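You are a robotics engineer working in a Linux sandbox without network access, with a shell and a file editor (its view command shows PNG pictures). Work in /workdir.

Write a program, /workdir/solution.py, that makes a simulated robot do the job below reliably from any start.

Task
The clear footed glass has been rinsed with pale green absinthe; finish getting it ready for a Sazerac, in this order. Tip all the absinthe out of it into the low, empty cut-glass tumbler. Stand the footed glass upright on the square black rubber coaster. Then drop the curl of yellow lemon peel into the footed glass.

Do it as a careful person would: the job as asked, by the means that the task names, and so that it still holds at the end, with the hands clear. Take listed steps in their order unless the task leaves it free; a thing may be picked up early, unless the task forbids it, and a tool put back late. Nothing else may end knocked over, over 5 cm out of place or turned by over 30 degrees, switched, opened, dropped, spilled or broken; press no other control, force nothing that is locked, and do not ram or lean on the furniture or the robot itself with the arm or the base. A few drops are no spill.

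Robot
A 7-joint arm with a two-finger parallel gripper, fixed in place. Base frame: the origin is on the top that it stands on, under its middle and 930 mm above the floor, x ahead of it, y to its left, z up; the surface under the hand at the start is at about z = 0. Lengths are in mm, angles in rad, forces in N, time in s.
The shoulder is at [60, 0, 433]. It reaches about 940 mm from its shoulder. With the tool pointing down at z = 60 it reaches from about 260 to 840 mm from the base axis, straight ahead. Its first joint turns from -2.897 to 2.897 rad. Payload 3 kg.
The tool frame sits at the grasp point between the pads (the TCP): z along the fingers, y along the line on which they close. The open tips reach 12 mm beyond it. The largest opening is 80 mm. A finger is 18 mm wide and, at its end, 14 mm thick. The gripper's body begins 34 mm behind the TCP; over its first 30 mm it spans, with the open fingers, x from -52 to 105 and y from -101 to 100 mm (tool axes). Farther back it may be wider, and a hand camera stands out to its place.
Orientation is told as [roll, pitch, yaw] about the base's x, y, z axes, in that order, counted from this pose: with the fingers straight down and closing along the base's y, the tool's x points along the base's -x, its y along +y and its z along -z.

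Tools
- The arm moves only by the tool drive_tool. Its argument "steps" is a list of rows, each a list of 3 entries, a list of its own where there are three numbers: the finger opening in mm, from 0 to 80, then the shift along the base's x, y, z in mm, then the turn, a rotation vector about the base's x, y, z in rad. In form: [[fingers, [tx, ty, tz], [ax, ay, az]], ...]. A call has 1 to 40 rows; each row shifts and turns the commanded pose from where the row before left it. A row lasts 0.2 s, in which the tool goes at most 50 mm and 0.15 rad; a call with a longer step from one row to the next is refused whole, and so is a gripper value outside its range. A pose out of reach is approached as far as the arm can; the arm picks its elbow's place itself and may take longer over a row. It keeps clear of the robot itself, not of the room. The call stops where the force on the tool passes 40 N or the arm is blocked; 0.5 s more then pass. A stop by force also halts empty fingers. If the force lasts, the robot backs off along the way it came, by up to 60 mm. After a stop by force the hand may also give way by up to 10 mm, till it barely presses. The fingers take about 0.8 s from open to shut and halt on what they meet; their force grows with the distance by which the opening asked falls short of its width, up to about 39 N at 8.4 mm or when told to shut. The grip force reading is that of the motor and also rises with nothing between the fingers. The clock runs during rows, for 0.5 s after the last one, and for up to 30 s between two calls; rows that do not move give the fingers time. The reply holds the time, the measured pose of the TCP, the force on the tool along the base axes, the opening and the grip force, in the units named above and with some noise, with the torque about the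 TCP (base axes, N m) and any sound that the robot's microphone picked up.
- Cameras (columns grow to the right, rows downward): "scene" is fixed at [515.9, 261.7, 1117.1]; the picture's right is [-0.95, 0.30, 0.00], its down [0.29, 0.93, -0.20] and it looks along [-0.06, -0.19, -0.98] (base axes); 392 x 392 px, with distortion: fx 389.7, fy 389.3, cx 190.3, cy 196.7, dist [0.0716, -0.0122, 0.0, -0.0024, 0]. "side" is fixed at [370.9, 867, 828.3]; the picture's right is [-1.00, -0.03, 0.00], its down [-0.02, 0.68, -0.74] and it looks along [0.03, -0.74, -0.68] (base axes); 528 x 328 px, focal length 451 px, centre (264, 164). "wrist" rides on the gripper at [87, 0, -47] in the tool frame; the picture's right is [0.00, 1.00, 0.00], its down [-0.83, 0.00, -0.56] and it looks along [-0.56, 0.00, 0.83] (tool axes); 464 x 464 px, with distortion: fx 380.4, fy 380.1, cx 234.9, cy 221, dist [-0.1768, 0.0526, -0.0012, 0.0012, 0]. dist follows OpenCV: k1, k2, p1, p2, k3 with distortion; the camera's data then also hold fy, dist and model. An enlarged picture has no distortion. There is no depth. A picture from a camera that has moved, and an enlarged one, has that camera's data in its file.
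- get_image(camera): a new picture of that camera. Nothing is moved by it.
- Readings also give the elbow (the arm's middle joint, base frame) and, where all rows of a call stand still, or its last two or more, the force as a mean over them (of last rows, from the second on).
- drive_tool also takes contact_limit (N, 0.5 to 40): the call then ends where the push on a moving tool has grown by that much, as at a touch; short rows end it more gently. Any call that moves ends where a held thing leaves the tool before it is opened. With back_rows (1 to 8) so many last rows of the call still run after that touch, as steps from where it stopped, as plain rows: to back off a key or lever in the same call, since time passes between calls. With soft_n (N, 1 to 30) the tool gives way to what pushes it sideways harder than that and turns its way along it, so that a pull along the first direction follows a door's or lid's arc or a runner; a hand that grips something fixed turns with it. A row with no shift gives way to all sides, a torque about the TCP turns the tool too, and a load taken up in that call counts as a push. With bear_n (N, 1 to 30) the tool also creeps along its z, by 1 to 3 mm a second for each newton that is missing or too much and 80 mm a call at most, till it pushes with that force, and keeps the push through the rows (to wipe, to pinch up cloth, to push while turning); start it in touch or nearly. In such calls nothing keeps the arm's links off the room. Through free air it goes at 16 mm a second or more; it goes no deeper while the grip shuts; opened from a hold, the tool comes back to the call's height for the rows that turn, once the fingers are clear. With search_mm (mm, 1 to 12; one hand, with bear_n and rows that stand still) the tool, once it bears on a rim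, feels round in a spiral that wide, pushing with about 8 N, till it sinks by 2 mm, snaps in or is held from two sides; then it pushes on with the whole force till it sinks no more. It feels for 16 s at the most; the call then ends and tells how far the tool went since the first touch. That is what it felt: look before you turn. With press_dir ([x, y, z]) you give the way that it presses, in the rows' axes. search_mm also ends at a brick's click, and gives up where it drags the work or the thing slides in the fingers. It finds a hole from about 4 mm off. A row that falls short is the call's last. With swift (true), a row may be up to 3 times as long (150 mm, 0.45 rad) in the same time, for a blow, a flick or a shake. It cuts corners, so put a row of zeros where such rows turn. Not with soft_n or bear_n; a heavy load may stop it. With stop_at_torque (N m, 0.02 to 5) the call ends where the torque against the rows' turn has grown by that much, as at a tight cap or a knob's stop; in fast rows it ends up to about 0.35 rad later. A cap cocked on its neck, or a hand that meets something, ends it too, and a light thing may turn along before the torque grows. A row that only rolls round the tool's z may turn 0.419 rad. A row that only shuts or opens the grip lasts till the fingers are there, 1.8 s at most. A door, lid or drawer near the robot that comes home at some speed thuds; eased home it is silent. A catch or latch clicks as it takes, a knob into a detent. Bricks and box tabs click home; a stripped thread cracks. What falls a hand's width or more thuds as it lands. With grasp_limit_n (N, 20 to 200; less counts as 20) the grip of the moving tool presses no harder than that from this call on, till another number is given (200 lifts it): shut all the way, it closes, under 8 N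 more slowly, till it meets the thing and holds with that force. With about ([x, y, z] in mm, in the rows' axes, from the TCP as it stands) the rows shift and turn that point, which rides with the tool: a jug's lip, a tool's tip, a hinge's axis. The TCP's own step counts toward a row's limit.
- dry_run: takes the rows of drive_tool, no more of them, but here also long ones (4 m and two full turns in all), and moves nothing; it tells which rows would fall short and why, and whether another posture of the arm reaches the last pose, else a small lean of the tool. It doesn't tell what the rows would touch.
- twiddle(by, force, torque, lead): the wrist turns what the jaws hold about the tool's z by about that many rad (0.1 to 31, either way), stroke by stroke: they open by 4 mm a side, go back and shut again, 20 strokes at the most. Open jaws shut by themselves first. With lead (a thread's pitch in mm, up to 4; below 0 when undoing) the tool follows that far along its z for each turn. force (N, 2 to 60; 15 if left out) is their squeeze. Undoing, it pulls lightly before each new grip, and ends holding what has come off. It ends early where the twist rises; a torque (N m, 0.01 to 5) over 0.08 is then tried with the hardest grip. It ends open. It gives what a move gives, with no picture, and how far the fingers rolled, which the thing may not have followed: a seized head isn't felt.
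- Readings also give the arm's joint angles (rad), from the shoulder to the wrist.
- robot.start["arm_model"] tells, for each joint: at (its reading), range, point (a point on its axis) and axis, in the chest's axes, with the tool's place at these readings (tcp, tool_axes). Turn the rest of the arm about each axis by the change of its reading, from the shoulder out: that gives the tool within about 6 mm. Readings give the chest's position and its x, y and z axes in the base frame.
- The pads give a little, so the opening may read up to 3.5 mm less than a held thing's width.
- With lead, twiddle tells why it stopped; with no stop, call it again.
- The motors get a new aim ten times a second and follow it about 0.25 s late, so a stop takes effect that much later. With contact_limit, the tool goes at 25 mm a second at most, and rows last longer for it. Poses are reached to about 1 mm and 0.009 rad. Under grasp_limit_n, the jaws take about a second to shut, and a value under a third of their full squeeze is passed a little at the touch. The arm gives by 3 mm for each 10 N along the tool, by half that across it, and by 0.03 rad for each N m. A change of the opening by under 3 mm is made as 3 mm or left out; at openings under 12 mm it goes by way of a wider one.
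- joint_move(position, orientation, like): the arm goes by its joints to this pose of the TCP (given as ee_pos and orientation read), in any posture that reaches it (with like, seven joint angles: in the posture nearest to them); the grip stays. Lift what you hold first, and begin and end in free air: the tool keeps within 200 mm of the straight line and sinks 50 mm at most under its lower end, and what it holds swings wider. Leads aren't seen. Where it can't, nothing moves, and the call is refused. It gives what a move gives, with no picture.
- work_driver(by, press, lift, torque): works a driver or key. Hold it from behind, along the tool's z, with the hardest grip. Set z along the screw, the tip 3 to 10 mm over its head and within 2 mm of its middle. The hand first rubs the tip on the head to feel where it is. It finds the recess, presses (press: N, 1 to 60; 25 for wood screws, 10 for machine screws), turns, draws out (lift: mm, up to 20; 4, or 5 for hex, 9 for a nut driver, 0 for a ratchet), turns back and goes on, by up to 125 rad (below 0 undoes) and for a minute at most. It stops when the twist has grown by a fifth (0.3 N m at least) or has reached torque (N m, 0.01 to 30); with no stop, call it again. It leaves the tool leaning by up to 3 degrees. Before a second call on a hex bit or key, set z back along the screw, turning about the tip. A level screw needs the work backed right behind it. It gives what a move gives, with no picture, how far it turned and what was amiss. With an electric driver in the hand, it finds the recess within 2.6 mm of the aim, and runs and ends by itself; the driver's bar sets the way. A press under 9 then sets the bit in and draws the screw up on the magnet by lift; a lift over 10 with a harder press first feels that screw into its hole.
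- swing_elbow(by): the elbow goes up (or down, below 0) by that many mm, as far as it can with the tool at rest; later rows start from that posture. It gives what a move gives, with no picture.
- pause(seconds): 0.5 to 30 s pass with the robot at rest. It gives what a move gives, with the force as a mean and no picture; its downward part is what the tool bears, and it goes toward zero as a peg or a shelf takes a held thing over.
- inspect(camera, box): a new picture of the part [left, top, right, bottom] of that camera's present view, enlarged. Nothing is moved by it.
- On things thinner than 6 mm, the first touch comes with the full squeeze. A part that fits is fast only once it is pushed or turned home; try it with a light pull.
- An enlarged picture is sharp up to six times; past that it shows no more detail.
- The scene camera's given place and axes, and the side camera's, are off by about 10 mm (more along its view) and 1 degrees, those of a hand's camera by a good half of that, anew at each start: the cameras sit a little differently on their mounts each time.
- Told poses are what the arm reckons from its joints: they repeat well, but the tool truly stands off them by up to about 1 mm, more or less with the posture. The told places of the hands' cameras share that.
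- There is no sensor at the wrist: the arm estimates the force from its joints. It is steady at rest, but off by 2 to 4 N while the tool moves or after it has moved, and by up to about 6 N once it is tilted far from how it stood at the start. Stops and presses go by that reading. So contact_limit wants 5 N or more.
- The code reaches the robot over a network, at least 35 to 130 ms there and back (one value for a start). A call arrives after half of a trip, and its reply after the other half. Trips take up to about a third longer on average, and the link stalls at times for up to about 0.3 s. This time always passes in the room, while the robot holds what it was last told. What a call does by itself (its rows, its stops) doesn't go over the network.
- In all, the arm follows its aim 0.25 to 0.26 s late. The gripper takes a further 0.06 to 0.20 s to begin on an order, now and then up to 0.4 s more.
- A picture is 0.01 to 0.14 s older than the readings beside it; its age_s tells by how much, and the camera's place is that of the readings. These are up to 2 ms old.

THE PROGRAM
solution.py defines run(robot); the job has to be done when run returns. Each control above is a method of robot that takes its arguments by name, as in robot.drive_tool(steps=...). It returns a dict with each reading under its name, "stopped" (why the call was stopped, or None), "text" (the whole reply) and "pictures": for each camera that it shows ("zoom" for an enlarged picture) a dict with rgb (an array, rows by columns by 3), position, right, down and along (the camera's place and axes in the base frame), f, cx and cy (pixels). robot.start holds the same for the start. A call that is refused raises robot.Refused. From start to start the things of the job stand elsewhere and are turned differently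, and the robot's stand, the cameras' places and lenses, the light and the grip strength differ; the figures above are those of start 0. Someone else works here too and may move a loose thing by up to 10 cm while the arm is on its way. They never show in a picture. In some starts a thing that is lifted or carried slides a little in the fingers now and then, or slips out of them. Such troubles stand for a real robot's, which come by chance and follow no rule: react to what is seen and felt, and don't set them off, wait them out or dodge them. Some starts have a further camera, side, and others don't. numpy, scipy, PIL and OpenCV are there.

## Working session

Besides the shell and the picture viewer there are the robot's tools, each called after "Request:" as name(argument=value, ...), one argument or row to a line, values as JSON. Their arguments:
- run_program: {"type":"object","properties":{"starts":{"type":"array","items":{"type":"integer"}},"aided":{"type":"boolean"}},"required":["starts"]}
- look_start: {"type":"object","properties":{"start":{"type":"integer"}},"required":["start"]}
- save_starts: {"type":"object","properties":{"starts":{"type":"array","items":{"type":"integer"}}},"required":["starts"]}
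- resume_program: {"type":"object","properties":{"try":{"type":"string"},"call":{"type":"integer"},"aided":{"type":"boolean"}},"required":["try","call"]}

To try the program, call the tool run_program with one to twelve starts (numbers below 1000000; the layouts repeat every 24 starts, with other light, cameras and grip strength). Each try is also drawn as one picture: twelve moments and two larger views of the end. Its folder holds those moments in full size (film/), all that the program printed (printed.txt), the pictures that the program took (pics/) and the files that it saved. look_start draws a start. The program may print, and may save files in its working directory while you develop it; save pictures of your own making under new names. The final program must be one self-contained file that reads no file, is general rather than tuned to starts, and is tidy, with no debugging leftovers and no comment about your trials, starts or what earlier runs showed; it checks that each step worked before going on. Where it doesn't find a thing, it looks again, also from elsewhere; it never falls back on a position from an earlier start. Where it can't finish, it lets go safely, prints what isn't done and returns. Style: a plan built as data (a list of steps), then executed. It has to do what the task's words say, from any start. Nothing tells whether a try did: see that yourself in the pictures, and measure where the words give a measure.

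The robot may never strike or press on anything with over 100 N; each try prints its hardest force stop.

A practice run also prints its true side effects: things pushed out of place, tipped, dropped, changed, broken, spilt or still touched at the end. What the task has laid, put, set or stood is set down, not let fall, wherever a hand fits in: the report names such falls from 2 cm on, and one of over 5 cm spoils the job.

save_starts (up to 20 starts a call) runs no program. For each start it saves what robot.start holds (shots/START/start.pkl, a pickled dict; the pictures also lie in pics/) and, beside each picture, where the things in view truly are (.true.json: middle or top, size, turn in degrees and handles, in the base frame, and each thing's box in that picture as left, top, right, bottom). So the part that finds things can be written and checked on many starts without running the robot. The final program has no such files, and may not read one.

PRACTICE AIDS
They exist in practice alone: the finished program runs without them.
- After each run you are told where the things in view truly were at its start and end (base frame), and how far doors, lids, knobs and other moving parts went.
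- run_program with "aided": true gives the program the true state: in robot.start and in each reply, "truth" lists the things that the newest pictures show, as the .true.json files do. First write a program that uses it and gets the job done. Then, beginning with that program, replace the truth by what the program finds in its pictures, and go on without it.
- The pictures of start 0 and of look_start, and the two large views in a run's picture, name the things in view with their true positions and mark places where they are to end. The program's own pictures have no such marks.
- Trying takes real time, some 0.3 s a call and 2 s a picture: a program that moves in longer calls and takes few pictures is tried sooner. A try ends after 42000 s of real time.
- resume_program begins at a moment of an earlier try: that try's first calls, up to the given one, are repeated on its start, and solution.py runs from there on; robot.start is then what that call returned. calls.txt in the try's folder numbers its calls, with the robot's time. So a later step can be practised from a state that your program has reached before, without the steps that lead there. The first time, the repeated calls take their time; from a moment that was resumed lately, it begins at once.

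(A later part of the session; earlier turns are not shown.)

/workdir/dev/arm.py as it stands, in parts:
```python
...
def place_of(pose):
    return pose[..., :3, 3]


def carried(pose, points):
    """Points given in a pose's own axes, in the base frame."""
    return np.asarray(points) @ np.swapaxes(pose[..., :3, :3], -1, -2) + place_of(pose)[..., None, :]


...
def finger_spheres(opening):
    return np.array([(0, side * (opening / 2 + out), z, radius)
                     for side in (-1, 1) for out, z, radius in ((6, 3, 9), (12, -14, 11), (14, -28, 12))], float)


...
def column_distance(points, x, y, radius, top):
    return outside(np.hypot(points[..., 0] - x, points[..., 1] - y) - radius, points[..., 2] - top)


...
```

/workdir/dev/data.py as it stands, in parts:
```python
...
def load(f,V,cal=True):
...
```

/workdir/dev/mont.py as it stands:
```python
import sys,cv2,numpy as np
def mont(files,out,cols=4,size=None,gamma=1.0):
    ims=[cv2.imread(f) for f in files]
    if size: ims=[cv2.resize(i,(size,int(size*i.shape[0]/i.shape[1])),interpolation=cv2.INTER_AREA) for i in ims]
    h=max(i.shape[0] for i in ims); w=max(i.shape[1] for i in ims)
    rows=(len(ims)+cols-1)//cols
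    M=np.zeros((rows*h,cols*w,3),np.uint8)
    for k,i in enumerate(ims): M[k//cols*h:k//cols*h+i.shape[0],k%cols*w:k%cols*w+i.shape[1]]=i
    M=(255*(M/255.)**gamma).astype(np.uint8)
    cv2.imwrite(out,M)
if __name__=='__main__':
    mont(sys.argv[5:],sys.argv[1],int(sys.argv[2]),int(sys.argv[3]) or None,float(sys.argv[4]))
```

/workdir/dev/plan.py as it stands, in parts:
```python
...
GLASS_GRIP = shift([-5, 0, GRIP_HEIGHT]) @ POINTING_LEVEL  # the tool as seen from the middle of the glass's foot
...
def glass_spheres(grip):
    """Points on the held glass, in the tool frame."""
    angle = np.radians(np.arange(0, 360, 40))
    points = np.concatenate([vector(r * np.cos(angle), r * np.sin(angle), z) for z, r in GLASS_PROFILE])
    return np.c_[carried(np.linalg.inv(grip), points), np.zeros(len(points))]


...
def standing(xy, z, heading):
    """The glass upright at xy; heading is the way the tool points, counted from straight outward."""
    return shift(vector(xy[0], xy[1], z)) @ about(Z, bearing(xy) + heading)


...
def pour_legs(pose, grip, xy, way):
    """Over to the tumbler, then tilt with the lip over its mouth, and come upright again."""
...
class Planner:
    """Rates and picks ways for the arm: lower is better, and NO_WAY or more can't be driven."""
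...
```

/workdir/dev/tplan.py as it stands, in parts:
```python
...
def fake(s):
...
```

```bash
cd /workdir; cat dev/arm.py; cat dev/plan.py
```

```text
import itertools
from collections import namedtuple

import numpy as np
from scipy import ndimage
from scipy.spatial.transform import Rotation as Rot

from vis import *

# ---------------------------------------------------------------- poses (4 x 4 matrices, in any batch shape)

X, Y, Z = np.eye(3)


def vector(x, y, z):
    return np.stack(np.broadcast_arrays(x, y, z), -1).astype(float)


def shift(offset):
    offset = np.asarray(offset, float)
    pose = np.tile(np.eye(4), offset.shape[:-1] + (1, 1))
    pose[..., :3, 3] = offset
    return pose


def turn(rotation_vector):
    rotation_vector = np.asarray(rotation_vector, float)
    batch = rotation_vector.shape[:-1]
    pose = shift(np.zeros(batch + (3,)))
    pose[..., :3, :3] = Rot.from_rotvec(rotation_vector.reshape(-1, 3)).as_matrix().reshape(batch + (3, 3))
    return pose


def about(axis, degrees):
    return turn(np.radians(degrees)[..., None] * axis)


def turn_between(a, b):
    """The rotation vector, in base axes, that takes pose a's axes to pose b's."""
    change = b[..., :3, :3] @ np.swapaxes(a[..., :3, :3], -1, -2)
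    return Rot.from_matrix(change.reshape(-1, 3, 3)).as_rotvec().reshape(change.shape[:-1])


def place_of(pose):
    return pose[..., :3, 3]


def carried(pose, points):
    """Points given in a pose's own axes, in the base frame."""
    return np.asarray(points) @ np.swapaxes(pose[..., :3, :3], -1, -2) + place_of(pose)[..., None, :]


def bearing(point):
    """Direction of a point as seen from the shoulder, in degrees."""
    return np.degrees(np.arctan2(point[..., 1] - SHOULDER[1], point[..., 0] - SHOULDER[0]))


def blend(a, b, share):
    """The pose that lies a share of the straight way from a to b."""
    share = np.asarray(share, float)[..., None]
    place = place_of(a) + share * (place_of(b) - place_of(a))
    return shift(place) @ turn(share * turn_between(a, b)) @ shift(-place_of(a)) @ a


def line(a, b, count):
    """Poses on the straight way from a to b; they are counted along the axis before the matrices."""
    return blend(a[..., None, :, :], b[..., None, :, :], np.arange(1, count + 1) / count)


def arc(a, b, count):
    """Like line, but bent round the shoulder."""
    def swing(degrees):
        return shift(SHOULDER) @ about(Z, degrees) @ shift(-SHOULDER)

    angle = bearing(place_of(b)) - bearing(place_of(a))
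    return swing(angle[..., None] * np.arange(1, count + 1) / count) @ line(a, swing(-angle) @ b, count)


def chain(*paths):
    batch = np.broadcast_shapes(*(p.shape[:-3] for p in paths))
    return np.concatenate([np.broadcast_to(p, batch + p.shape[-3:]) for p in paths], -3)


def last(path):
    return path[..., -1, :, :]


# ---------------------------------------------------------------- the robot's shape

SHOULDER = np.array([60.0, 0.0, 433.0])
POINTING_DOWN = about(Y, 180)
POINTING_LEVEL = about(Y, -90) @ about(X, 180)
CAMERA_ON_TOOL = shift([87, 0, -47]) @ about(Y, -34.2) @ about(Z, 90)
PLATE = np.array([[-198, -130, 62], [147, 216, 100]])
STAND_COLUMNS = [(-165, 168, 30, 1500), (0, 0, 125, 100), (60, 0, 85, 500), (-20, 0, 90, 240)]  # x, y, radius, top

# Spheres (x, y, z, radius) of the links after joints 3, 5, 6 and 7, from the shoulder, with all joints at zero.
LINK_SPHERES = {
    2: [(0, 0, 230, 62), (80, 45, 316, 62), (80, -45, 316, 62)],
    4: [(0, 0, 420, 62), (0, 0, 480, 60), (0, 50, 520, 50), (0, 82, 570, 34), (0, 90, 615, 36), (0, 88, 655, 42),
        (0, 55, 700, 55), (0, 82, 700, 52)],
    5: [(0, -5, 700, 52), (-45, 0, 700, 52), (-88, 0, 678, 50), (-88, 0, 715, 50), (-88, 0, 745, 48)],
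    6: [(-88, 0, 775, 46), (-88, -50, 783, 27), (-88, -72, 783, 22), (-88, 55, 805, 14)],
}
# Spheres of the gripper's body and of the camera with its stalk, in the tool frame.
HAND_SPHERES = np.array(
    [(x, y, -47, 13) for x in (-9, 9) for y in range(-88, 89, 22)]
    + [(0, y, -76, 23) for y in (-80, -53, -26, 26, 53, 80)] + [(0, 0, -80, 31), (0, 95, -98, 12)]
    + [(-42, y, z, 11) for y in (-6, 6) for z in (-49, -66)]
    + [(x, 0, -101 + 0.42 * x, 7) for x in (35, 50, 65, 78)]
    + [(*carried(CAMERA_ON_TOOL, [[x, y, z]])[0], 8) for x in (-7, 7) for y in (-7, 7) for z in (-9, -22)], float)


def finger_spheres(opening):
    return np.array([(0, side * (opening / 2 + out), z, radius)
                     for side in (-1, 1) for out, z, radius in ((6, 3, 9), (12, -14, 11), (14, -28, 12))], float)


class Arm:
    """Kinematics for many postures at once."""

    def __init__(self, start):
        model, chest = start["arm_model"], np.array(start["chest position"])
        self.rest = np.array(model["at"])
        self.low, self.high = np.array(model["range"]).T
        self.points = np.array(model["point"]) + chest
        self.axes = np.array(model["axis"]) / np.linalg.norm(model["axis"], axis=1, keepdims=True)
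        self.tool = shift(model["tcp"] + chest) @ turn(Rot.from_matrix(np.array(model["tool_axes"]).T).as_rotvec())
        self.unfold = np.linalg.inv(self.links(np.zeros(7))) @ shift(SHOULDER)

    def links(self, joints):
        """How each link has moved from the rest posture."""
        moves = shift(self.points) @ turn((joints - self.rest)[..., None] * self.axes) @ shift(-self.points)
        return np.stack(list(itertools.accumulate(np.moveaxis(moves, -3, 0), np.matmul)), -3)

    def pose(self, joints):
        return last(self.links(joints)) @ self.tool

    def solve(self, joints, goal, rounds):
        """Joints that reach the goal with the least motion, as the robot itself picks them, and the miss in mm."""
        for done in range(rounds + 1):
            links = self.links(joints)
            pose = last(links) @ self.tool
            error = np.concatenate([(place_of(goal) - place_of(pose)) / 1000, turn_between(pose, goal)], -1)
            if done == rounds:
                return joints, np.linalg.norm(error * [1000, 1000, 1000, 200, 200, 200], axis=-1)
            axes = (links[..., :3, :3] @ self.axes[..., None])[..., 0]
            points = (links[..., :3, :3] @ self.points[..., None])[..., 0] + place_of(links)
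            effect = np.concatenate([np.cross(axes, place_of(pose)[..., None, :] - points) / 1000, axes], -1)
            square = np.swapaxes(effect, -1, -2) @ effect + 2e-4 * np.eye(6)
            step = (effect @ np.linalg.solve(square, error[..., None]))[..., 0]
            step *= 0.4 / np.maximum(np.abs(step).max(-1, keepdims=True), 0.4)
            joints = np.clip(joints + step, self.low + 0.02, self.high - 0.02)

    def track(self, joints, path):
        """The postures along a path of tool poses, and the worst miss."""
        postures, worst = [], 0.0
        for goal in np.moveaxis(path, -3, 0):
            joints, miss = self.solve(joints, goal, 3)
            postures.append(joints)
            worst = np.maximum(worst, miss)
        return np.stack(postures, -2), worst

    def spheres(self, joints, extra):
        """Centres and radii of the spheres of links, hand and further ones that ride with the tool."""
        links = self.links(joints)
        groups = [(links[..., k, :, :] @ self.unfold[k], np.array(s, float)) for k, s in LINK_SPHERES.items()]
        groups += [(last(links) @ self.tool, s) for s in (HAND_SPHERES, extra)]
        return np.concatenate([carried(pose, s[:, :3]) for pose, s in groups], -2), np.concatenate([s[:, 3] for _, s in groups])


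# ---------------------------------------------------------------- the room

UNKNOWN_HEIGHT = 300.0


def outside(across, up):
    """Distance from a solid, given how far a point lies beyond its sides and beyond its top."""
    return np.hypot(np.maximum(across, 0), np.maximum(up, 0)) + np.minimum(np.maximum(across, up), 0)


def column_distance(points, x, y, radius, top):
    return outside(np.hypot(points[..., 0] - x, points[..., 1] - y) - radius, points[..., 2] - top)


def stand_distance(points):
    beyond = np.abs(points - PLATE.mean(0)) - np.ptp(PLATE, axis=0) / 2
    plate = outside(outside(beyond[..., 0], beyond[..., 1]), beyond[..., 2])
    return np.min([plate] + [column_distance(points, *column) for column in STAND_COLUMNS], 0)


class Room:
    """What the arm has to keep clear of: the things of the job, and a height map of everything else."""

    def __init__(self):
        self.places, self.grid, self.field = {}, None, None

    def set_heights(self, grid, heights):
        levels = grid.cell * (np.arange(int((UNKNOWN_HEIGHT + 60) / grid.cell)) + 0.5)
        solid = levels < heights[..., None]
        distance = ndimage.distance_transform_edt(~solid) - 0.5
        self.grid, self.field = grid, (grid.cell * distance).astype(np.float32)

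    def clutter_distance(self, points):
        if self.field is None:
            return points[..., 2] - UNKNOWN_HEIGHT
        cells = (points - np.r_[self.grid.corner, self.grid.cell / 2]) / self.grid.cell
        distance = ndimage.map_coordinates(self.field, np.moveaxis(cells[..., [1, 0, 2]], -1, 0), order=1, mode="nearest")
        return np.maximum(distance, points[..., 2] - UNKNOWN_HEIGHT)

    def gaps(self, centres, radii, touching=()):
        """Room round each sphere. A gap to something whose place is well known counts double."""
        known = [stand_distance(centres)]
        known += [column_distance(centres, *xy, thing.radius, thing.top)
                  for thing, xy in self.places.items() if thing not in touching]
        return np.minimum(2 * (np.min(known, 0) - radii), self.clutter_distance(centres) - radii)
from arm import *

# ---------------------------------------------------------------- paths

GRIP_HEIGHT = 76.0
GLASS_GRIP = shift([-5, 0, GRIP_HEIGHT]) @ POINTING_LEVEL  # the tool as seen from the middle of the glass's foot
GLASS_PROFILE = [(0, 34), (52, 31), (85, 35), (116, 38.5)]  # height, radius
STAND_OFF = 55.0
CARRY_HEIGHTS = (110.0, 185.0)
# Tilt of the glass, how far its lip is short of the tumbler's middle, and the lip's height.
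POUR_PROFILE = np.array([(12, 50, 195), (24, 38, 168), (36, 27, 145), (46, 20, 131), (55, 15, 122), (63, 12, 117), (70, 11, 113),
                         (78, 9, 109), (86, 7, 106), (95, 5, 104), (105, 2, 104), (115, 0, 106)], float)
LEAST_GAP = 6.0
NO_WAY = 1000.0

Leg = namedtuple("Leg", "path load touching")


def options(*ranges):
    """All combinations of the ranges' values, one in each row."""
    return np.array(list(itertools.product(*ranges)), float)


def glass_spheres(grip):
    """Points on the held glass, in the tool frame."""
    angle = np.radians(np.arange(0, 360, 40))
    points = np.concatenate([vector(r * np.cos(angle), r * np.sin(angle), z) for z, r in GLASS_PROFILE])
    return np.c_[carried(np.linalg.inv(grip), points), np.zeros(len(points))]


def raised(pose, by):
    return shift(vector(0, 0, by)) @ pose


def backed(pose, by):
    return pose @ shift(vector(0, 0, -np.asarray(by)))


def standing(xy, z, heading):
    """The glass upright at xy; heading is the way the tool points, counted from straight outward."""
    return shift(vector(xy[0], xy[1], z)) @ about(Z, bearing(xy) + heading)


def pick_glass_legs(xy, way):
    """From the hover before the glass: down, in, and up with it."""
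    heading, lift = way.T
    grasp = standing(xy, 0, heading) @ GLASS_GRIP
    ready = backed(grasp, STAND_OFF)
    hover = raised(backed(ready, 25), lift)
    fingers = finger_spheres(80)
    return hover, [Leg(line(hover, ready, 4), fingers, ()),
                   Leg(line(ready, grasp, 2), fingers, (GLASS,)),
                   Leg(line(grasp, raised(grasp, lift), 4), fingers, (GLASS,))]


def pour_legs(pose, grip, xy, way):
    """Over to the tumbler, then tilt with the lip over its mouth, and come upright again."""
    heading, side, skew, lift = (column[..., None] for column in way.T)
    tilt, short, lip = (np.concatenate([first + 0 * lift, rest + 0 * lift], -1)
                        for first, rest in zip((0, 60, GLASS.top + lift), POUR_PROFILE.T))
    glass = (standing(xy, lip, heading - side * skew) @ shift(vector(0, -side * short, 0)) @ about(X, -side * tilt)
             @ shift(vector(0, -side * GLASS.radius, -GLASS.top)) @ about(Z, side * skew))
    tilting = glass @ grip
    hover = tilting[..., 0, :, :]
    fingers = finger_spheres(70)
    load = np.r_[fingers, glass_spheres(grip)]
    return [Leg(carry_path(pose, hover), load, (GLASS,)),
            Leg(tilting[..., 1:, :, :], load, (GLASS,))]


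def carry_path(pose, goal):
    """Up to the higher of the two poses, round to the goal, and down to it."""
    rise = place_of(goal)[..., 2] - place_of(pose)[..., 2]
    first, second = raised(pose, np.maximum(rise, 0)), raised(goal, np.maximum(-rise, 0))
    return chain(line(pose, first, 2), arc(first, second, 12), line(second, goal, 2))


def place_legs(pose, grip, xy, way):
    """Over to the coaster, down, and away from the glass with open fingers."""
    heading, lift = way.T
    down = standing(xy, COASTER.top, heading) @ grip
    hover = raised(down, lift)
    away = shift(-STAND_OFF * (standing(xy, 0, heading)[..., :3, 0])) @ down
    return [Leg(carry_path(pose, hover), np.r_[finger_spheres(70), glass_spheres(grip)], (GLASS,)),
            Leg(line(hover, down, 4), finger_spheres(70), (GLASS,)),
            Leg(chain(line(down, away, 2), line(away, raised(away, lift), 4)), finger_spheres(80), (GLASS,))]


HEADINGS = np.arange(-140, 141, 10)
PICK_WAYS = options(HEADINGS, CARRY_HEIGHTS)
POUR_WAYS = options(HEADINGS[::2], (-1, 1), (0, 35), CARRY_HEIGHTS)
PLACE_WAYS = options(HEADINGS, CARRY_HEIGHTS)


class Planner:
    """Rates and picks ways for the arm: lower is better, and NO_WAY or more can't be driven."""

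    def __init__(self, arm, room):
        self.arm, self.room = arm, room

    def gap(self, joints, load, touching=()):
        centres, radii = self.arm.spheres(joints, load)
        gaps = self.room.gaps(centres, radii, touching)
        body = len(radii) - len(load)
        above = 2 * (centres[..., :body, 2] - radii[:body])
        return np.minimum(gaps.min(-1), above.min(-1))

    def strain(self, joints, load, touching=()):
        """The cost of postures: nearness to things and to joint limits, and an elbow that is low or far back."""
        gap = self.gap(joints, load, touching)
        spare = np.minimum(joints - self.arm.low, self.arm.high - joints).min(-1)
        elbow = carried(self.arm.links(joints)[..., 2, :, :], self.arm.points[3:4])[..., 0, :]
        cost = 10 * np.exp(-np.maximum(gap, -20) / 14) + 5 * np.exp(-spare / 0.12)
        cost += (np.maximum(600 - elbow[..., 2], 0) / 200) ** 2 + (np.maximum(-0.3 - joints[..., 1], 0) / 0.3) ** 2
        return cost + NO_WAY * ((gap < LEAST_GAP) | (spare < 0.04))

    def rate(self, joints, legs):
        """The cost of driving the legs from these postures, and the postures at the end of each leg."""
        cost, ends = np.zeros(len(joints)), []
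        for leg in legs:
            live = cost < NO_WAY
            path = np.broadcast_to(leg.path, (len(joints),) + leg.path.shape[-3:])
            joints = joints.copy()
            if live.any():
                postures, miss = self.arm.track(joints[live], path[live])
                travel = np.abs(np.diff(postures, axis=1, prepend=joints[live, None])).max(-1)
                part = 0.15 * travel.sum(1) + NO_WAY * ((miss > 1.5) | (travel.max(1) > 0.6))
                part[part < NO_WAY] += self.strain(postures[part < NO_WAY], leg.load, leg.touching).max(1, initial=0)
                cost[live] += part
                joints[live] = postures[:, -1]
            ends.append(joints)
        return cost, ends

    def postures(self, poses, wrists):
        """Postures that reach the poses, with the elbow and wrist in several places, and which pose each reaches."""
        seeds = options(range(len(poses)), (-0.9, -0.45, 0, 0.45, 0.9), wrists)
        index, swivel, wrist = seeds[:, 0].astype(int), seeds[:, 1], seeds[:, 2]
        goal = poses[index]
        joints = np.tile([0, 0.5, 0, 2.2, 0, 1.3, 0], (len(seeds), 1))
        joints[:, 0], joints[:, 2], joints[:, 4] = np.radians(bearing(place_of(backed(goal, 200)))) + swivel, -swivel, wrist
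        rolled = (np.swapaxes(self.arm.pose(joints)[:, :3, :3], 1, 2) @ turn_between(self.arm.pose(joints), goal)[..., None])
        joints[:, 6] = (rolled[:, 2, 0] + 3.9) % (2 * np.pi) - 3.9
        joints, miss = self.arm.solve(np.clip(joints, self.arm.low, self.arm.high), goal, 25)
        return joints[miss < 0.5], index[miss < 0.5]


def best_of(cost, groups, count):
    """The cheapest drivable entries, the best one of each group only."""
    order = np.argsort(cost)
    order = order[cost[order] < NO_WAY]
    _, firsts = np.unique(groups[order], axis=0, return_index=True)
    return order[np.sort(firsts)][:count]
```

```bash
cd /workdir; cat dev/tplan.py; cat dev/collect1.py; cat dev/data.py; cat dev/room.py
```

```text
import sys; sys.path.insert(0,'/workdir/dev')
from room import room,pickle
from plan import *; import time
np.set_printoptions(precision=2,suppress=True,linewidth=170)
MIX={0:(387,484),3:(448,207),5:(157,-568),6:(610,63),11:(538,1),12:(387,320),18:(537,431)}
def fake(s):
    T,M,o,a=room(s); R=Room()
    for th,k in((GLASS,'footed glass'),(TUMBLER,'cut-glass tumbler'),(COASTER,'rubber coaster'),(PEEL,'lemon peel')): R.places[th]=np.array(T[k]['centre'][:2])
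    g=Grid(np.mean(list(R.places.values()),0),700,8); P=g.points(0)[...,:2]; Q=(P-o)@M.T
    H=np.where((Q[...,0]>-300)&(Q[...,0]<820)&(Q[...,1]>-325)&(Q[...,1]<380),0,300.)
    H[(Q[...,0]>620)&(Q[...,1]>150)]=300; H[(Q[...,0]<-140)&(Q[...,1]>200)]=300
    H[(Q[...,0]>400)&(Q[...,0]<515)&(Q[...,1]>140)&(H==0)]=30
    m=T['mixing glass']['centre'] if 'mixing glass' in T else MIX.get(s)
    if m is not None: H[g.distance(m)<45]=160
    H[stand_distance(g.points(80))<30]=0
    R.set_heights(g,H); return R,T
if __name__=='__main__':
  for s in map(int,sys.argv[1:] or range(24)):
    R,T=fake(s); A=Arm(pickle.load(open(f'/workdir/shots/{s}/start.pkl','rb'))); P=Planner(A,R); t=time.time()
    hover,_=pick_glass_legs(R.places[GLASS],PICK_WAYS); q0,ix=P.postures(hover,(-2,2))
    _,legs=pick_glass_legs(R.places[GLASS],PICK_WAYS[ix]); c,e=P.rate(q0,legs)
    b=best_of(c,np.c_[ix//4,np.sign(q0[:,4]),np.round(q0[:,2]/0.6)],24); n1=len(b)
    i,j=options(b,range(len(POUR_WAYS))).astype(int).T
    legs=pour_legs(A.pose(e[-1][i]),GLASS_GRIP,R.places[TUMBLER],POUR_WAYS[j]); c2,e2=P.rate(e[-1][i],legs); c2+=c[i]+POUR_WAYS[j,2]/70
    b2=best_of(c2,np.c_[j//4,np.sign(e2[0][:,4]),np.round(e2[0][:,2]/0.6)],24)
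    if not len(b2): print(s,'no pour',n1); continue
    k,l=options(b2,range(len(PLACE_WAYS))).astype(int).T
    legs=place_legs(A.pose(e2[0][k]),GLASS_GRIP,R.places[COASTER],PLACE_WAYS[l]); c3,e3=P.rate(e2[0][k],legs); c3+=c2[k]
    m=c3.argmin(); print(s,n1,len(b2),(c3<NO_WAY).sum(),np.array([c[i[k[m]]],c2[k[m]],c3[m]]),PICK_WAYS[ix[i[k[m]]]],POUR_WAYS[j[k[m]]],PLACE_WAYS[l[m]],q0[i[k[m]]],round(time.time()-t,1),flush=True)
import sys; sys.path.insert(0,'/workdir/dev')
from hx import *
CAM=np.array([87,0,-47.])
def look_pose(P,spin,side=0):
    d=np.array([P[0]-60,P[1],0.]); rho=np.linalg.norm(d); u=d/rho; v=np.array([-u[1],u[0],0])
    c=np.array([60,0,440.])+u*np.clip(rho-90,300,500)+v*side
    a=unit(np.array([P[0],P[1],40])-c)
    if a@u<-0.1: a=unit(a-u*(a@u+0.1))
    dn=Rot.from_rotvec([0,0,spin]).apply(u); dn=unit(dn-a*(dn@a))
    x=-0.562*a-0.827*dn; z=0.827*a-0.562*dn
    R=frame(z,x); return c-R@CAM,R
def run(robot):
    sys.stdout=open('log.txt','w')
    h=H(robot); n=4; w=392/n
    def keep(r,cam,tag):
        z=r['pictures']['zoom' if 'zoom' in r['pictures'] else cam]; z.update(cam=cam,tag=tag,tool=pose_of(h.last),q=h.last['joint angles'],truth=r.get('truth')); h.pics.append(z)
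    for i in range(n):
        for j in range(n):
            keep(robot.inspect(camera='scene',box=[max(0,j*w-3),max(0,i*w-3),min(392,j*w+w+3),min(392,i*w+w+3)]),'scene','tile')
    names=['footed glass','cut-glass tumbler','rubber coaster','lemon peel']
    names.sort(key=lambda k:np.arctan2(h.T[k]['centre'][1],h.T[k]['centre'][0]-60))
    L=[]
    for nm in names: L+=[(nm,-70),(nm,70)] if nm in('footed glass','cut-glass tumbler') else [(nm,0)]
    for k,(nm,sd) in enumerate(L):
        P=np.array(h.T[nm]['centre']); p,R=look_pose(P,0.8*(-1)**k,sd)
        az=np.arctan2(p[1],p[0]-60)
        h.jm(p,R,[az,-0.2,0,2.2,0,1.4,0])
        keep(robot.get_image(camera='wrist'),'wrist','wide'); keep(robot.get_image(camera='scene'),'scene','wide')
        h.zoom('wrist',P,130 if nm!='lemon peel' else 70)['tag']=nm
    h.save()
import sys; sys.path.insert(0,'/workdir/dev')
import glob,pickle,numpy as np,os,re
np.set_printoptions(precision=1,suppress=True,linewidth=170)
def sets(pat='00[678]'): return sorted(glob.glob(f'/workdir/runs/{pat}_start*/d.pkl'),key=lambda f:int(re.search(r'start(\d+)',f).group(1)))
def load(f,V,cal=True):
    D=pickle.load(open(f,'rb')); s=int(re.search(r'start(\d+)',f).group(1))
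    T={t['name']:t for p in D['pics'] for t in p['truth']}
    mw,ms=np.zeros(6),np.zeros(6)
    sc=V.join_tiles([p for p in D['pics'] if p['tag']=='tile'],V.Picture(D['start']['pictures']['scene'],ms))
    W=[V.Picture(p,mw) for p in D['pics'] if p['cam']=='wrist' and p['tag']=='wide']
    SW=[V.Picture(p,ms) for p in D['pics'] if p['cam']=='scene' and p['tag']=='wide']
    Z=[(p['tag'],V.Picture(p,mw)) for p in D['pics'] if p['cam']=='wrist' and p['tag']!='wide']
    c=f.replace('d.pkl','mount.npy')
    if cal and os.path.exists(c): mw[:],ms[:]=np.load(c)
    return dict(s=s,D=D,T=T,sc=sc,W=W,SW=SW,Z=Z,mw=mw,ms=ms,c=c)
import sys; sys.path.insert(0,'/workdir/dev')
from hx import *; import json,glob
def truth(s):
    T={}
    for f in glob.glob(f'/workdir/shots/{s}/pics/*.true.json'):
        for t in json.load(open(f))['things']:
            T.setdefault(t['name'],dict(t,boxes={}))
            if 'box' in t: T[t['name']]['boxes'][f.split('_')[-1].split('.')[0]]=t['box']
    return T
def room(s):
    T=truth(s); c=np.array(T['lemon peel']['corners']); d=c[0]-c[2]; a=np.arctan2(d[1],d[0])-np.arctan2(39,-5)
    a=np.round(a/(np.pi/4))*np.pi/4
    M=np.array([[np.cos(a),np.sin(a)],[-np.sin(a),np.cos(a)]]); o=np.array(T['lemon peel']['centre'][:2])
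    return T,M,o,a
if __name__=='__main__':
    al={}
    for s in range(24):
        T,M,o,a=room(s); f=lambda p:np.round(M@(np.array(p[:2])-o)).astype(int)
        print(s,'yaw',int(np.degrees(-a))%360,'base',f([0,0]),*[(k[:6],f(T[k]['centre']).tolist(),'scene' in T[k]['boxes']) for k in('footed glass','cut-glass tumbler','rubber coaster','lemon peel','mixing glass') if k in T])
        for k,t in T.items(): al.setdefault(k,[]).append((f(t['centre']),t.get('size'),t.get('foot_top_z')))
    for k,v in al.items():
        P=np.array([x[0] for x in v]); print(k,len(v),P.min(0),P.max(0),v[0][1:],)
```

View /workdir/start0/pics/000_side.png

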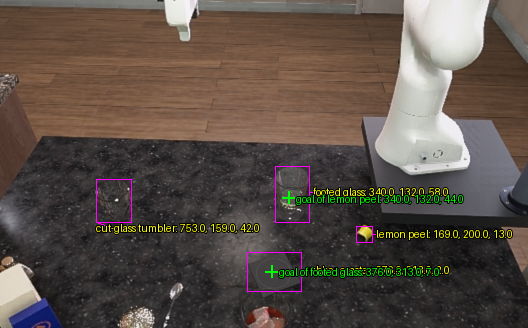

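```bash
cd /workdir; python3 dev/room.py; ls runs/007_start25 runs/005_start12; cat dev/hx.py
```

```text
0 yaw 0 base [-169 -200] ('footed', [171, -68], True) ('cut-gl', [584, -41], True) ('rubber', [207, 113], True) ('lemon ', [0, 0], True)
1 yaw 135 base [581 -50] ('footed', [87, 12], True) ('cut-gl', [218, -236], True) ('rubber', [117, 204], True) ('lemon ', [0, 0], True)
2 yaw 90 base [ 731 -200] ('footed', [67, -121], True) ('cut-gl', [465, 0], True) ('rubber', [78, 319], True) ('lemon ', [0, 0], True) ('mixing', [218, 281], True)
3 yaw 135 base [681 -50] ('footed', [23, -161], True) ('cut-gl', [310, -178], True) ('rubber', [136, -194], True) ('lemon ', [0, 0], True)
4 yaw 90 base [ 731 -200] ('footed', [-5, -83], True) ('cut-gl', [457, -263], True) ('rubber', [167, -149], True) ('lemon ', [0, 0], True)
5 yaw 225 base [ 730 -200] ('footed', [8, -107], True) ('cut-gl', [444, -88], True) ('rubber', [219, -76], True) ('lemon ', [0, 0], True)
6 yaw 45 base [-169 -200] ('footed', [113, -76], True) ('cut-gl', [351, 21], True) ('rubber', [257, 169], True) ('lemon ', [0, 0], True)
7 yaw 0 base [-169 -200] ('footed', [92, 109], True) ('cut-gl', [469, -163], True) ('rubber', [256, 57], True) ('lemon ', [0, 0], True) ('mixing', [262, 231], True)
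8 yaw 135 base [ 730 -200] ('footed', [59, -180], True) ('cut-gl', [387, -93], True) ('rubber', [537, 18], True) ('lemon ', [0, 0], True)
9 yaw 225 base [231 300] ('footed', [113, -222], True) ('cut-gl', [445, -79], True) ('rubber', [386, -257], True) ('lemon ', [0, 0], True) ('mixing', [218, 41], True)
10 yaw 45 base [-120 -151] ('footed', [327, -230], True) ('cut-gl', [330, 35], True) ('rubber', [259, -71], True) ('lemon ', [0, 0], True) ('mixing', [217, 158], True)
11 yaw 45 base [-120 -151] ('footed', [351, -188], True) ('cut-gl', [590, 62], True) ('rubber', [222, -13], True) ('lemon ', [0, 0], True)
12 yaw 0 base [-169 -200] ('footed', [367, -65], True) ('cut-gl', [564, -16], True) ('rubber', [309, -243], True) ('lemon ', [0, 0], True)
13 yaw 135 base [681 -50] ('footed', [54, -211], True) ('cut-gl', [207, -179], True) ('rubber', [355, -96], True) ('lemon ', [0, 0], True) ('mixing', [218, 180], True)
14 yaw 0 base [-169 -200] ('footed', [250, -190], True) ('cut-gl', [434, -170], True) ('rubber', [214, 184], True) ('lemon ', [0, 0], True)
15 yaw 45 base [-169 -151] ('footed', [145, -16], True) ('cut-gl', [458, -236], True) ('rubber', [117, 190], True) ('lemon ', [0, 0], True)
16 yaw 45 base [-169 -200] ('footed', [165, -166], True) ('cut-gl', [431, -142], True) ('rubber', [52, 115], True) ('lemon ', [0, 0], True) ('mixing', [218, 191], True)
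17 yaw 45 base [-120 -151] ('footed', [266, -105], True) ('cut-gl', [559, -40], True) ('rubber', [293, 64], True) ('lemon ', [0, 0], True)
18 yaw 0 base [-219 -200] ('footed', [255, -28], True) ('cut-gl', [337, -159], True) ('rubber', [130, 120], True) ('lemon ', [0, 0], True)
19 yaw 0 base [-169 -200] ('footed', [209, -25], True) ('cut-gl', [362, -110], True) ('rubber', [104, 144], True) ('lemon ', [0, 0], True) ('mixing', [218, 274], True)
20 yaw 45 base [-120 -200] ('footed', [253, -290], True) ('cut-gl', [375, -177], True) ('rubber', [396, 21], True) ('lemon ', [0, 0], True)
21 yaw 0 base [-169 -200] ('footed', [253, -97], True) ('cut-gl', [613, -23], True) ('rubber', [421, -84], True) ('lemon ', [0, 0], True) ('mixing', [305, 231], True)
22 yaw 0 base [-219 -200] ('footed', [179, -246], True) ('cut-gl', [374, 24], True) ('rubber', [106, -93], True) ('lemon ', [0, 0], True) ('mixing', [218, 98], False)
23 yaw 135 base [681 -50] ('footed', [-58, -187], True) ('cut-gl', [311, -157], True) ('rubber', [100, -175], True) ('lemon ', [0, 0], True) ('mixing', [218, 100], True)
footed glass 24 [ -58 -290] [367 109] ([77.0, 75.0, 116.0], [0.0, 116.0])
cut-glass tumbler 24 [ 207 -263] [613  62] ([74.0, 73.0, 83.0], [0.0, 83.0])
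rubber coaster 24 [  52 -257] [537 319] ([88.0, 88.0, 4.0], [0.0, 4.0])
lemon peel 24 [0 0] [0 0] (None, None)
ice cube 12 [218  40] [326 280] ([24.0, 24.0, 24.0], [85.0, 125.0])
mixing glass 10 [217  41] [305 281] ([86.0, 84.0, 149.0], [0.0, 149.0])
bar spoon 3 [416 267] [417 268] ([245.0, 26.0, 26.0], [-11.0, 28.0])
gift box lid 1 [683 242] [683 242] (None, None)
julep strainer 2 [475 279] [475 279] ([74.0, 155.0, 22.0], [0.0, 22.0])
soda water bottle 1 [-242  249] [-242  249] ([84.0, 80.0, 279.0], [0.0, 279.0])
absinthe atomiser 1 [-169  317] [-169  317] ([39.0, 39.0, 105.0], [0.0, 105.0])
small white dish 1 [-90 339] [-90 339] ([76.0, 74.0, 19.0], [0.0, 19.0])
soda bottle cap 1 [-286  292] [-286  292] ([42.0, 42.0, 25.0], [258.0, 283.0])
runs/005_start12:
calls.txt
d.pkl
film
film.png
pics
printed.txt
solution.py

runs/007_start25:
calls.txt
d.pkl
film
film.png
log.txt
mount.npy
pics
printed.txt
solution.py
import sys; sys.path.insert(0,'/workdir/dev')
from kin import *
import pickle
np.set_printoptions(precision=2,suppress=True,linewidth=150)
def proj(c,P):
    P=np.asarray(P,float); d=P-c['position']; z=d@c['along']; x=d@c['right']/z; y=d@c['down']/z
    if 'dist' in c:
        k1,k2,p1,p2,k3=c['dist']; r=x*x+y*y; g=1+k1*r+k2*r*r+k3*r**3
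        x,y=x*g+2*p1*x*y+p2*(r+2*x*x),y*g+p1*(r+2*y*y)+2*p2*x*y
    return np.stack([c['cx']+c['f']*x,c['cy']+c.get('fy',c['f'])*y],-1)
class H:
    def __init__(s,robot):
        s.r=robot; s.A=Arm(robot.start); s.last=robot.start; s.p,s.R=pose_of(robot.start); s.g=80; s.log=[]; s.pics=[]
        s.T={t['name']:t for t in robot.start.get('truth',[])}
    def note(s,r):
        s.last=r; s.log.append({k:v for k,v in r.items() if k not in('pictures',)})
        print(r['time'],r['ee_pos'],r['joint angles'],r['contact_force'],r['grip_width'],r['finger_force'],r['stopped'])
        return r
    def jm(s,p,R,like):
        q,e=s.A.ik(like,np.array(p,float),R,60); print('like',q,e)
        r=s.r.joint_move(position=list(map(float,p)),orientation=rpy_of(R).tolist(),like=q[0].tolist()); s.p,s.R=np.array(p,float),R
        return s.note(r)
    def go(s,p=None,R=None,g=None,step=30,turn=0.12,n=None,**k):
        p=s.p if p is None else np.array(p,float); R=s.R if R is None else R
        if g is not None: s.g=g
        w=Rot.from_matrix(R@s.R.T).as_rotvec(); d=p-s.p
        n=n or int(max(1,np.ceil(np.linalg.norm(d)/step),np.ceil(np.linalg.norm(w)/turn)))
        r=s.r.drive_tool(steps=[[s.g,(d/n).tolist(),(w/n).tolist()]]*n,**k); s.p,s.R=p,R
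        if r['stopped']: s.p,s.R=pose_of(r)
        return s.note(r)
    def zoom(s,cam,P,half):
        c=dict(s.r.start['pictures'][cam])
        if cam=='wrist':
            p0,R0=pose_of(s.r.start); p,R=pose_of(s.last); M=R@R0.T
            c['position']=p+M@(c['position']-p0)
            for k in('right','down','along'): c[k]=M@c[k]
        u=proj(c,P); h=half*c['f']/((np.array(P)-c['position'])@c['along']); Hh,W=c['rgb'].shape[:2]
        h=min(h,Hh/2); hw=h*W/Hh
        u=np.clip(u,[hw,h],[W-hw,Hh-h])
        r=s.r.inspect(camera=cam,box=[float(u[0]-hw),float(u[1]-h),float(u[0]+hw),float(u[1]+h)])
        z=r['pictures']['zoom']; z['cam']=cam; z['tool']=pose_of(s.last); z['q']=s.last['joint angles']; z['truth']=r.get('truth'); s.pics.append(z); return z
    def save(s): pickle.dump(dict(log=s.log,pics=s.pics,start=s.r.start),open('d.pkl','wb'))
def side(az,inc,roll=0):
    a,i=np.radians([az,inc]); z=np.array([np.cos(a)*np.cos(i),np.sin(a)*np.cos(i),-np.sin(i)])
    return frame(z,np.array([np.cos(a)*np.sin(i),np.sin(a)*np.sin(i),np.cos(i)]))@Rot.from_rotvec([0,0,np.radians(roll)]).as_matrix()
```

```bash
cd /workdir/dev; cat > /tmp/d1.py <<'E'
import sys; sys.path.insert(0,'/workdir/dev')
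from tplan import *
R,T=fake(12); A=Arm(pickle.load(open('/workdir/shots/12/start.pkl','rb'))); P=Planner(A,R)
xy=R.places[TUMBLER]
for way in ([0,1,0,110],[0,-1,0,110],[0,1,35,110],[0,-1,35,110],[0,1,20,110]):
    legs=pour_legs(standing(xy,110,0)@GLASS_GRIP,GLASS_GRIP,xy,np.array(way,float))
    p=legs[1].path
    print(way)
    for name,S in(('hand',HAND_SPHERES),('fing',finger_spheres(70)),('glass',glass_spheres(GLASS_GRIP))):
        c=carried(p,S[:,:3]); print(name,(column_distance(c,*xy,38,83)-S[:,3]).min(-1).round(), 'low',(c[...,2]-S[:,3]).min(-1).min().round())
    print('tcp z',place_of(p)[:,2].round())
E
python3 /tmp/d1.py; python3 -c "
import pickle;s=pickle.load(open('/workdir/shots/0/start.pkl','rb'));print(s['arm_model'])"
```

```text
[0, 1, 0, 110]
hand [43. 12.  3.  2.  2.  4.  6.  9. 11. 14. 14. 17.] low 37.0
fing [62. 36. 15.  6.  2.  2.  3.  4.  6.  9. 14. 22.] low 77.0
glass [41. 45. 36. 30. 25. 24. 24. 24. 24. 22. 22. 24.] low 54.0
tcp z [164. 147. 135. 131. 131. 133. 135. 138. 142. 146. 152. 158.]
[0, -1, 0, 110]
hand [43. 12.  3.  2.  2.  4.  6.  9. 11. 14. 14. 17.] low 33.0
fing [62. 36. 15.  6.  2.  2.  3.  4.  6.  9. 14. 22.] low 77.0
glass [41. 45. 36. 30. 25. 24. 24. 24. 24. 22. 22. 24.] low 54.0
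tcp z [164. 147. 135. 131. 131. 133. 135. 138. 142. 146. 152. 158.]
[0, 1, 35, 110]
hand [82. 67. 59. 54. 52. 51. 50. 50. 49. 49. 51. 54.] low 78.0
fing [71. 49. 31. 23. 19. 19. 20. 20. 22. 24. 29. 37.] low 95.0
glass [42. 46. 37. 31. 26. 25. 24. 24. 24. 22. 22. 24.] low 54.0
tcp z [164. 148. 137. 133. 133. 136. 138. 141. 144. 149. 154. 160.]
[0, -1, 35, 110]
hand [82. 67. 59. 54. 52. 51. 50. 50. 49. 49. 51. 54.] low 78.0
fing [71. 49. 31. 23. 19. 19. 20. 20. 22. 24. 29. 37.] low 95.0
glass [42. 46. 37. 31. 26. 25. 24. 24. 24. 22. 22. 24.] low 54.0
tcp z [164. 148. 137. 133. 133. 136. 138. 141. 144. 149. 154. 160.]
[0, 1, 20, 110]
hand [63. 43. 36. 32. 32. 32. 32. 32. 32. 33. 34. 37.] low 58.0
fing [68. 43. 25. 16. 12. 12. 13. 13. 15. 18. 23. 31.] low 89.0
glass [41. 45. 36. 30. 25. 24. 24. 24. 24. 22. 22. 24.] low 54.0
tcp z [164. 148. 136. 132. 132. 135. 137. 140. 143. 148. 153. 159.]
{'at': [0.04032, -0.1604, 0.05637, 2.21762, 0.00977, 1.08455, 0.09076], 'range': [[-2.86234, 2.86234], [-1.72788, 1.72788], [-2.86234, 2.86234], [0.10472, 3.03687], [-2.86234, 2.86234], [-0.57596, 3.12414], [-3.64774, 2.07694]], 'point': [[60.0, 0.0, 0.0], [60.0, 0.0, 0.0], [9.6, -2.0, 312.0], [90.7, 5.9, 325.1], [467.0, 41.2, 218.4], [467.0, 41.2, 218.4], [554.6, 49.1, 111.4]], 'axis': [[0.0, 0.0, 1.0], [-0.0404, 0.9992, 0.0], [-0.1595, -0.0064, 0.9872], [-0.0958, 0.9954, -0.009], [0.8802, 0.0805, -0.4678], [-0.0913, 0.9958, -0.0004], [-0.0005, -0.0004, -1.0]], 'slides': [False, False, False, False, False, False, False], 'tcp': [554.5, 49.1, 11.4], 'tool_axes': [[-1.0, -0.0007, 0.0005], [-0.0007, 1.0, -0.0004], [-0.0005, -0.0004, -1.0]]}
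```

```bash
cd /workdir/dev; sed -i 's/POUR_WAYS = options(HEADINGS\[::2\], (-1, 1), (0, 35), CARRY_HEIGHTS)/POUR_WAYS = options(HEADINGS[::2], (-1, 1), (25,), CARRY_HEIGHTS)/' plan.py
sed -i 's/    H\[(Q\[...,0\]>620)/    if os.environ.get("FLOOR"): H[(Q[...,0]>-300)\&(Q[...,0]<820)]=0\n    H[(Q[...,0]>620)/; s/import time/import time,os/' tplan.py; (python3 tplan.py > /tmp/a.txt &  FLOOR=1 python3 tplan.py > /tmp/b.txt; wait); cat /tmp/a.txt; echo; cat /tmp/b.txt
```

```text
0 15 9 73 [1.07 3.45 5.02] [-90. 110.] [-40.   1.  25. 110.] [-40. 110.] [ 1.15  0.66  0.06  2.28 -0.82  1.74 -0.12] 0.9
1 24 14 106 [1.06 3.35 6.17] [ 50. 110.] [ 60.   1.  25. 110.] [-110.  185.] [ 0.06  0.57 -0.02  2.52  1.57  1.58  0.05] 1.9
2 15 9 0 [   1.42    3.97 1004.23] [ 40. 110.] [-140.    1.   25.  185.] [-80. 185.] [1.14 0.72 0.02 2.13 2.04 1.43 0.25] 0.9
3 6 5 36 [5.11 7.33 9.27] [ 70. 185.] [100.   1.  25. 185.] [ 90. 110.] [ 0.55  0.74 -0.    1.82  1.46  1.65  0.58] 0.5
4 16 7 146 [1.91 6.24 7.64] [ 30. 185.] [ 80.   1.  25. 185.] [ 40. 110.] [1.21 0.58 0.03 2.1  2.3  1.24 0.32] 0.9
5 5 7 0 [   9.4    16.25 1016.63] [-20. 110.] [140.  -1.  25. 185.] [ 10. 185.] [-0.71  0.67 -0.05  2.25 -2.55  1.36 -0.1 ] 0.6
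6 21 24 46 [1.25 3.64 7.55] [140. 110.] [100.   1.  25. 185.] [ 20. 185.] [-0.9   0.8   0.05  1.95  0.31  1.94  0.15] 2.2
7 18 9 89 [1.2  3.9  6.72] [ 80. 110.] [-100.    1.   25.  185.] [-40. 185.] [ 0.29  0.66 -0.05  2.28  1.02  1.71  0.16] 1.1
8 13 10 0 [   1.26    3.57 1003.73] [ 40. 110.] [100.   1.  25. 110.] [ 20. 110.] [0.39 0.68 0.02 2.23 2.01 1.46 0.2 ] 1.0
9 20 6 6 [ 1.91  6.55 14.58] [ 50. 110.] [ 60.   1.  25. 185.] [ 30. 110.] [-0.39  0.64  0.35  2.45  1.52  1.37  0.09] 1.1
10 20 24 41 [1.73 4.52 7.41] [-40. 110.] [140.  -1.  25. 110.] [140. 185.] [-0.33  0.53  0.01  2.7  -1.69  1.59  0.09] 2.2
11 24 2 18 [1.28 4.97 6.57] [-50. 110.] [-20.   1.  25. 110.] [-60. 110.] [ 0.15  0.6  -0.35  2.55 -1.43  1.38 -0.04] 0.9
12 5 4 41 [1.83 5.24 7.26] [-10. 110.] [-40.   1.  25. 185.] [-50. 110.] [ 1.49  0.73 -0.63  2.81 -2.34  1.46  0.48] 0.5
13 7 12 30 [ 2.96  5.16 11.  ] [ 70. 185.] [ 80.   1.  25. 185.] [130. 185.] [ 0.63  0.71 -0.01  1.87  1.45  1.65  0.55] 1.0
14 16 24 286 [1.06 3.22 4.4 ] [-80. 110.] [-80.   1.  25. 110.] [-40. 110.] [ 0.74  0.65  0.05  2.3  -1.    1.7  -0.14] 2.1
15 24 17 50 [1.2  3.41 4.98] [-90. 110.] [-80.   1.  25. 110.] [100. 185.] [-0.1   0.71  0.42  2.3  -0.91  1.89  0.03] 1.9
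16 15 24 37 [1.49 3.97 6.01] [-140.  185.] [-120.    1.   25.  185.] [ 60. 110.] [-0.47  0.69  0.03  1.88 -0.38  2.12 -0.18] 1.8
17 24 13 141 [1.09 3.35 4.26] [-70. 110.] [-60.   1.  25. 110.] [-70. 110.] [ 0.03  0.59  0.05  2.46 -1.08  1.64 -0.07] 1.5
18 15 20 104 [1.07 3.53 4.98] [-50. 110.] [-120.    1.   25.  185.] [ 60. 110.] [ 1.08  0.57  0.02  2.53 -1.56  1.58 -0.04] 1.7
19 9 15 52 [1.09 3.47 4.94] [-70. 110.] [-120.    1.   25.  185.] [ 60. 110.] [ 1.27  0.61  0.05  2.42 -1.12  1.64 -0.09] 1.2
20 no pour 3
21 17 5 57 [1.06 3.41 4.36] [-70. 110.] [-40.   1.  25. 110.] [-40. 110.] [ 1.02  0.61  0.04  2.4  -1.14  1.65 -0.11] 0.8
22 15 4 20 [ 1.79  9.46 14.05] [-60. 110.] [-100.   -1.   25.  185.] [140. 110.] [ 0.73  0.56  0.04  2.58 -1.19  1.59  0.01] 0.8
23 13 9 72 [ 3.56  6.23 10.15] [ 20. 185.] [120.   1.  25. 185.] [ 90. 110.] [0.39 0.56 0.45 2.23 2.48 1.11 0.05] 0.9

0 24 10 139 [1.06 3.71 4.96] [ 90. 110.] [ 60.   1.  25. 185.] [ 60. 110.] [-0.27  0.66 -0.06  2.28  0.82  1.74  0.12] 1.2
1 24 24 736 [1.06 3.3  4.43] [ 60. 110.] [ 80.   1.  25. 110.] [ 80. 110.] [ 0.07  0.62 -0.03  2.38  1.41  1.61  0.13] 3.0
2 21 9 0 [   1.42    3.76 1004.03] [-40. 110.] [-120.   -1.   25.  110.] [-80. 185.] [ 1.94  0.72 -0.02  2.13 -2.04  1.43 -0.25] 1.1
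3 18 20 291 [2.1  4.29 5.92] [-70. 185.] [-100.   -1.   25.  185.] [-90. 110.] [ 1.51  0.74  0.    1.82 -1.46  1.65 -0.58] 1.7
4 22 13 340 [1.91 4.34 5.43] [ 30. 185.] [100.   1.  25. 185.] [ 40. 110.] [1.21 0.58 0.03 2.1  2.3  1.24 0.32] 1.3
5 14 16 284 [1.6  3.94 5.06] [-40. 185.] [-120.    1.   25.  185.] [-60. 110.] [-0.61  0.57 -0.02  2.13 -2.05  1.35 -0.38] 1.5
6 24 24 57 [1.11 3.45 7.25] [110. 110.] [ 60.   1.  25. 185.] [ 20. 185.] [-1.07  0.69 -0.07  2.19  0.58  1.81  0.1 ] 2.4
7 23 24 335 [1.2  3.49 4.51] [ 80. 110.] [ 60.   1.  25. 185.] [ 70. 110.] [ 0.29  0.66 -0.05  2.28  1.02  1.71  0.16] 2.1
8 24 23 0 [   1.26    3.57 1003.73] [ 40. 110.] [100.   1.  25. 110.] [ 20. 110.] [0.39 0.68 0.02 2.23 2.01 1.46 0.2 ] 2.2
9 24 24 354 [1.16 3.38 4.34] [ 60. 110.] [ 60.   1.  25. 110.] [ 40. 110.] [ 0.39  0.7  -0.39  2.31  1.59  1.82  0.17] 2.4
10 24 20 277 [1.05 3.28 4.25] [ 60. 110.] [ 60.   1.  25. 110.] [ 80. 110.] [-1.79  0.6  -0.03  2.44  1.36  1.61  0.09] 2.3
11 24 4 54 [1.1  3.64 4.84] [ 60. 110.] [ 60.   1.  25. 185.] [ 90. 110.] [-1.26  0.66 -0.4   2.41  1.5   1.82  0.09] 1.1
12 24 7 115 [1.1  3.65 4.81] [ 40. 110.] [ 60.   1.  25. 185.] [ 60. 110.] [-0.33  0.56  0.    2.56  1.84  1.56  0.02] 1.1
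13 13 24 118 [ 2.96  5.11 10.95] [ 70. 185.] [ 80.   1.  25. 185.] [130. 185.] [ 0.63  0.71 -0.01  1.87  1.45  1.65  0.55] 2.0
14 24 24 573 [1.06 3.22 4.4 ] [-80. 110.] [-80.   1.  25. 110.] [-40. 110.] [ 0.74  0.65  0.05  2.3  -1.    1.7  -0.14] 2.4
15 24 23 268 [1.08 3.4  4.45] [100. 110.] [ 60.   1.  25. 185.] [ 80. 110.] [-1.12  0.68 -0.06  2.21  0.7   1.78  0.13] 2.1
16 24 24 153 [1.08 3.4  5.82] [100. 110.] [ 60.   1.  25. 185.] [ 60. 110.] [-1.47  0.69 -0.06  2.2   0.71  1.79  0.13] 2.2
17 24 11 229 [1.09 3.35 4.26] [-70. 110.] [-60.   1.  25. 110.] [-70. 110.] [ 0.03  0.59  0.05  2.46 -1.08  1.64 -0.07] 1.4
18 20 24 360 [1.07 3.53 4.98] [-50. 110.] [-120.    1.   25.  185.] [ 60. 110.] [ 1.08  0.57  0.02  2.53 -1.56  1.58 -0.04] 2.2
19 19 24 191 [1.36 3.8  4.81] [ 50. 110.] [ 60.   1.  25. 110.] [ 60. 110.] [ 0.07  0.59 -0.4   2.66  1.47  1.78 -0.09] 2.2
20 24 24 348 [1.12 3.67 4.94] [ 70. 110.] [-100.    1.   25.  110.] [-40. 110.] [-1.54  0.66 -0.42  2.42  1.22  1.84  0.01] 2.6
21 24 6 88 [1.06 3.41 4.36] [-70. 110.] [-40.   1.  25. 110.] [-40. 110.] [ 1.02  0.61  0.04  2.4  -1.14  1.65 -0.11] 1.0
22 24 11 178 [1.06 3.38 4.46] [ 80. 110.] [ 60.   1.  25. 110.] [ 90. 110.] [-0.88  0.64 -0.05  2.34  0.97  1.69  0.12] 1.4
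23 22 19 302 [1.8  4.09 5.42] [-40. 185.] [-120.    1.   25.  185.] [-70. 110.] [ 1.38  0.61 -0.02  2.05 -2.06  1.32 -0.41] 1.7
```

```bash
cd /workdir; python3 dev/mont.py pics/m.png 4 392 0.8 shots/{2,5,8,9,11,20,4,16}/pics/*scene.png
```

```text
(no output)
```

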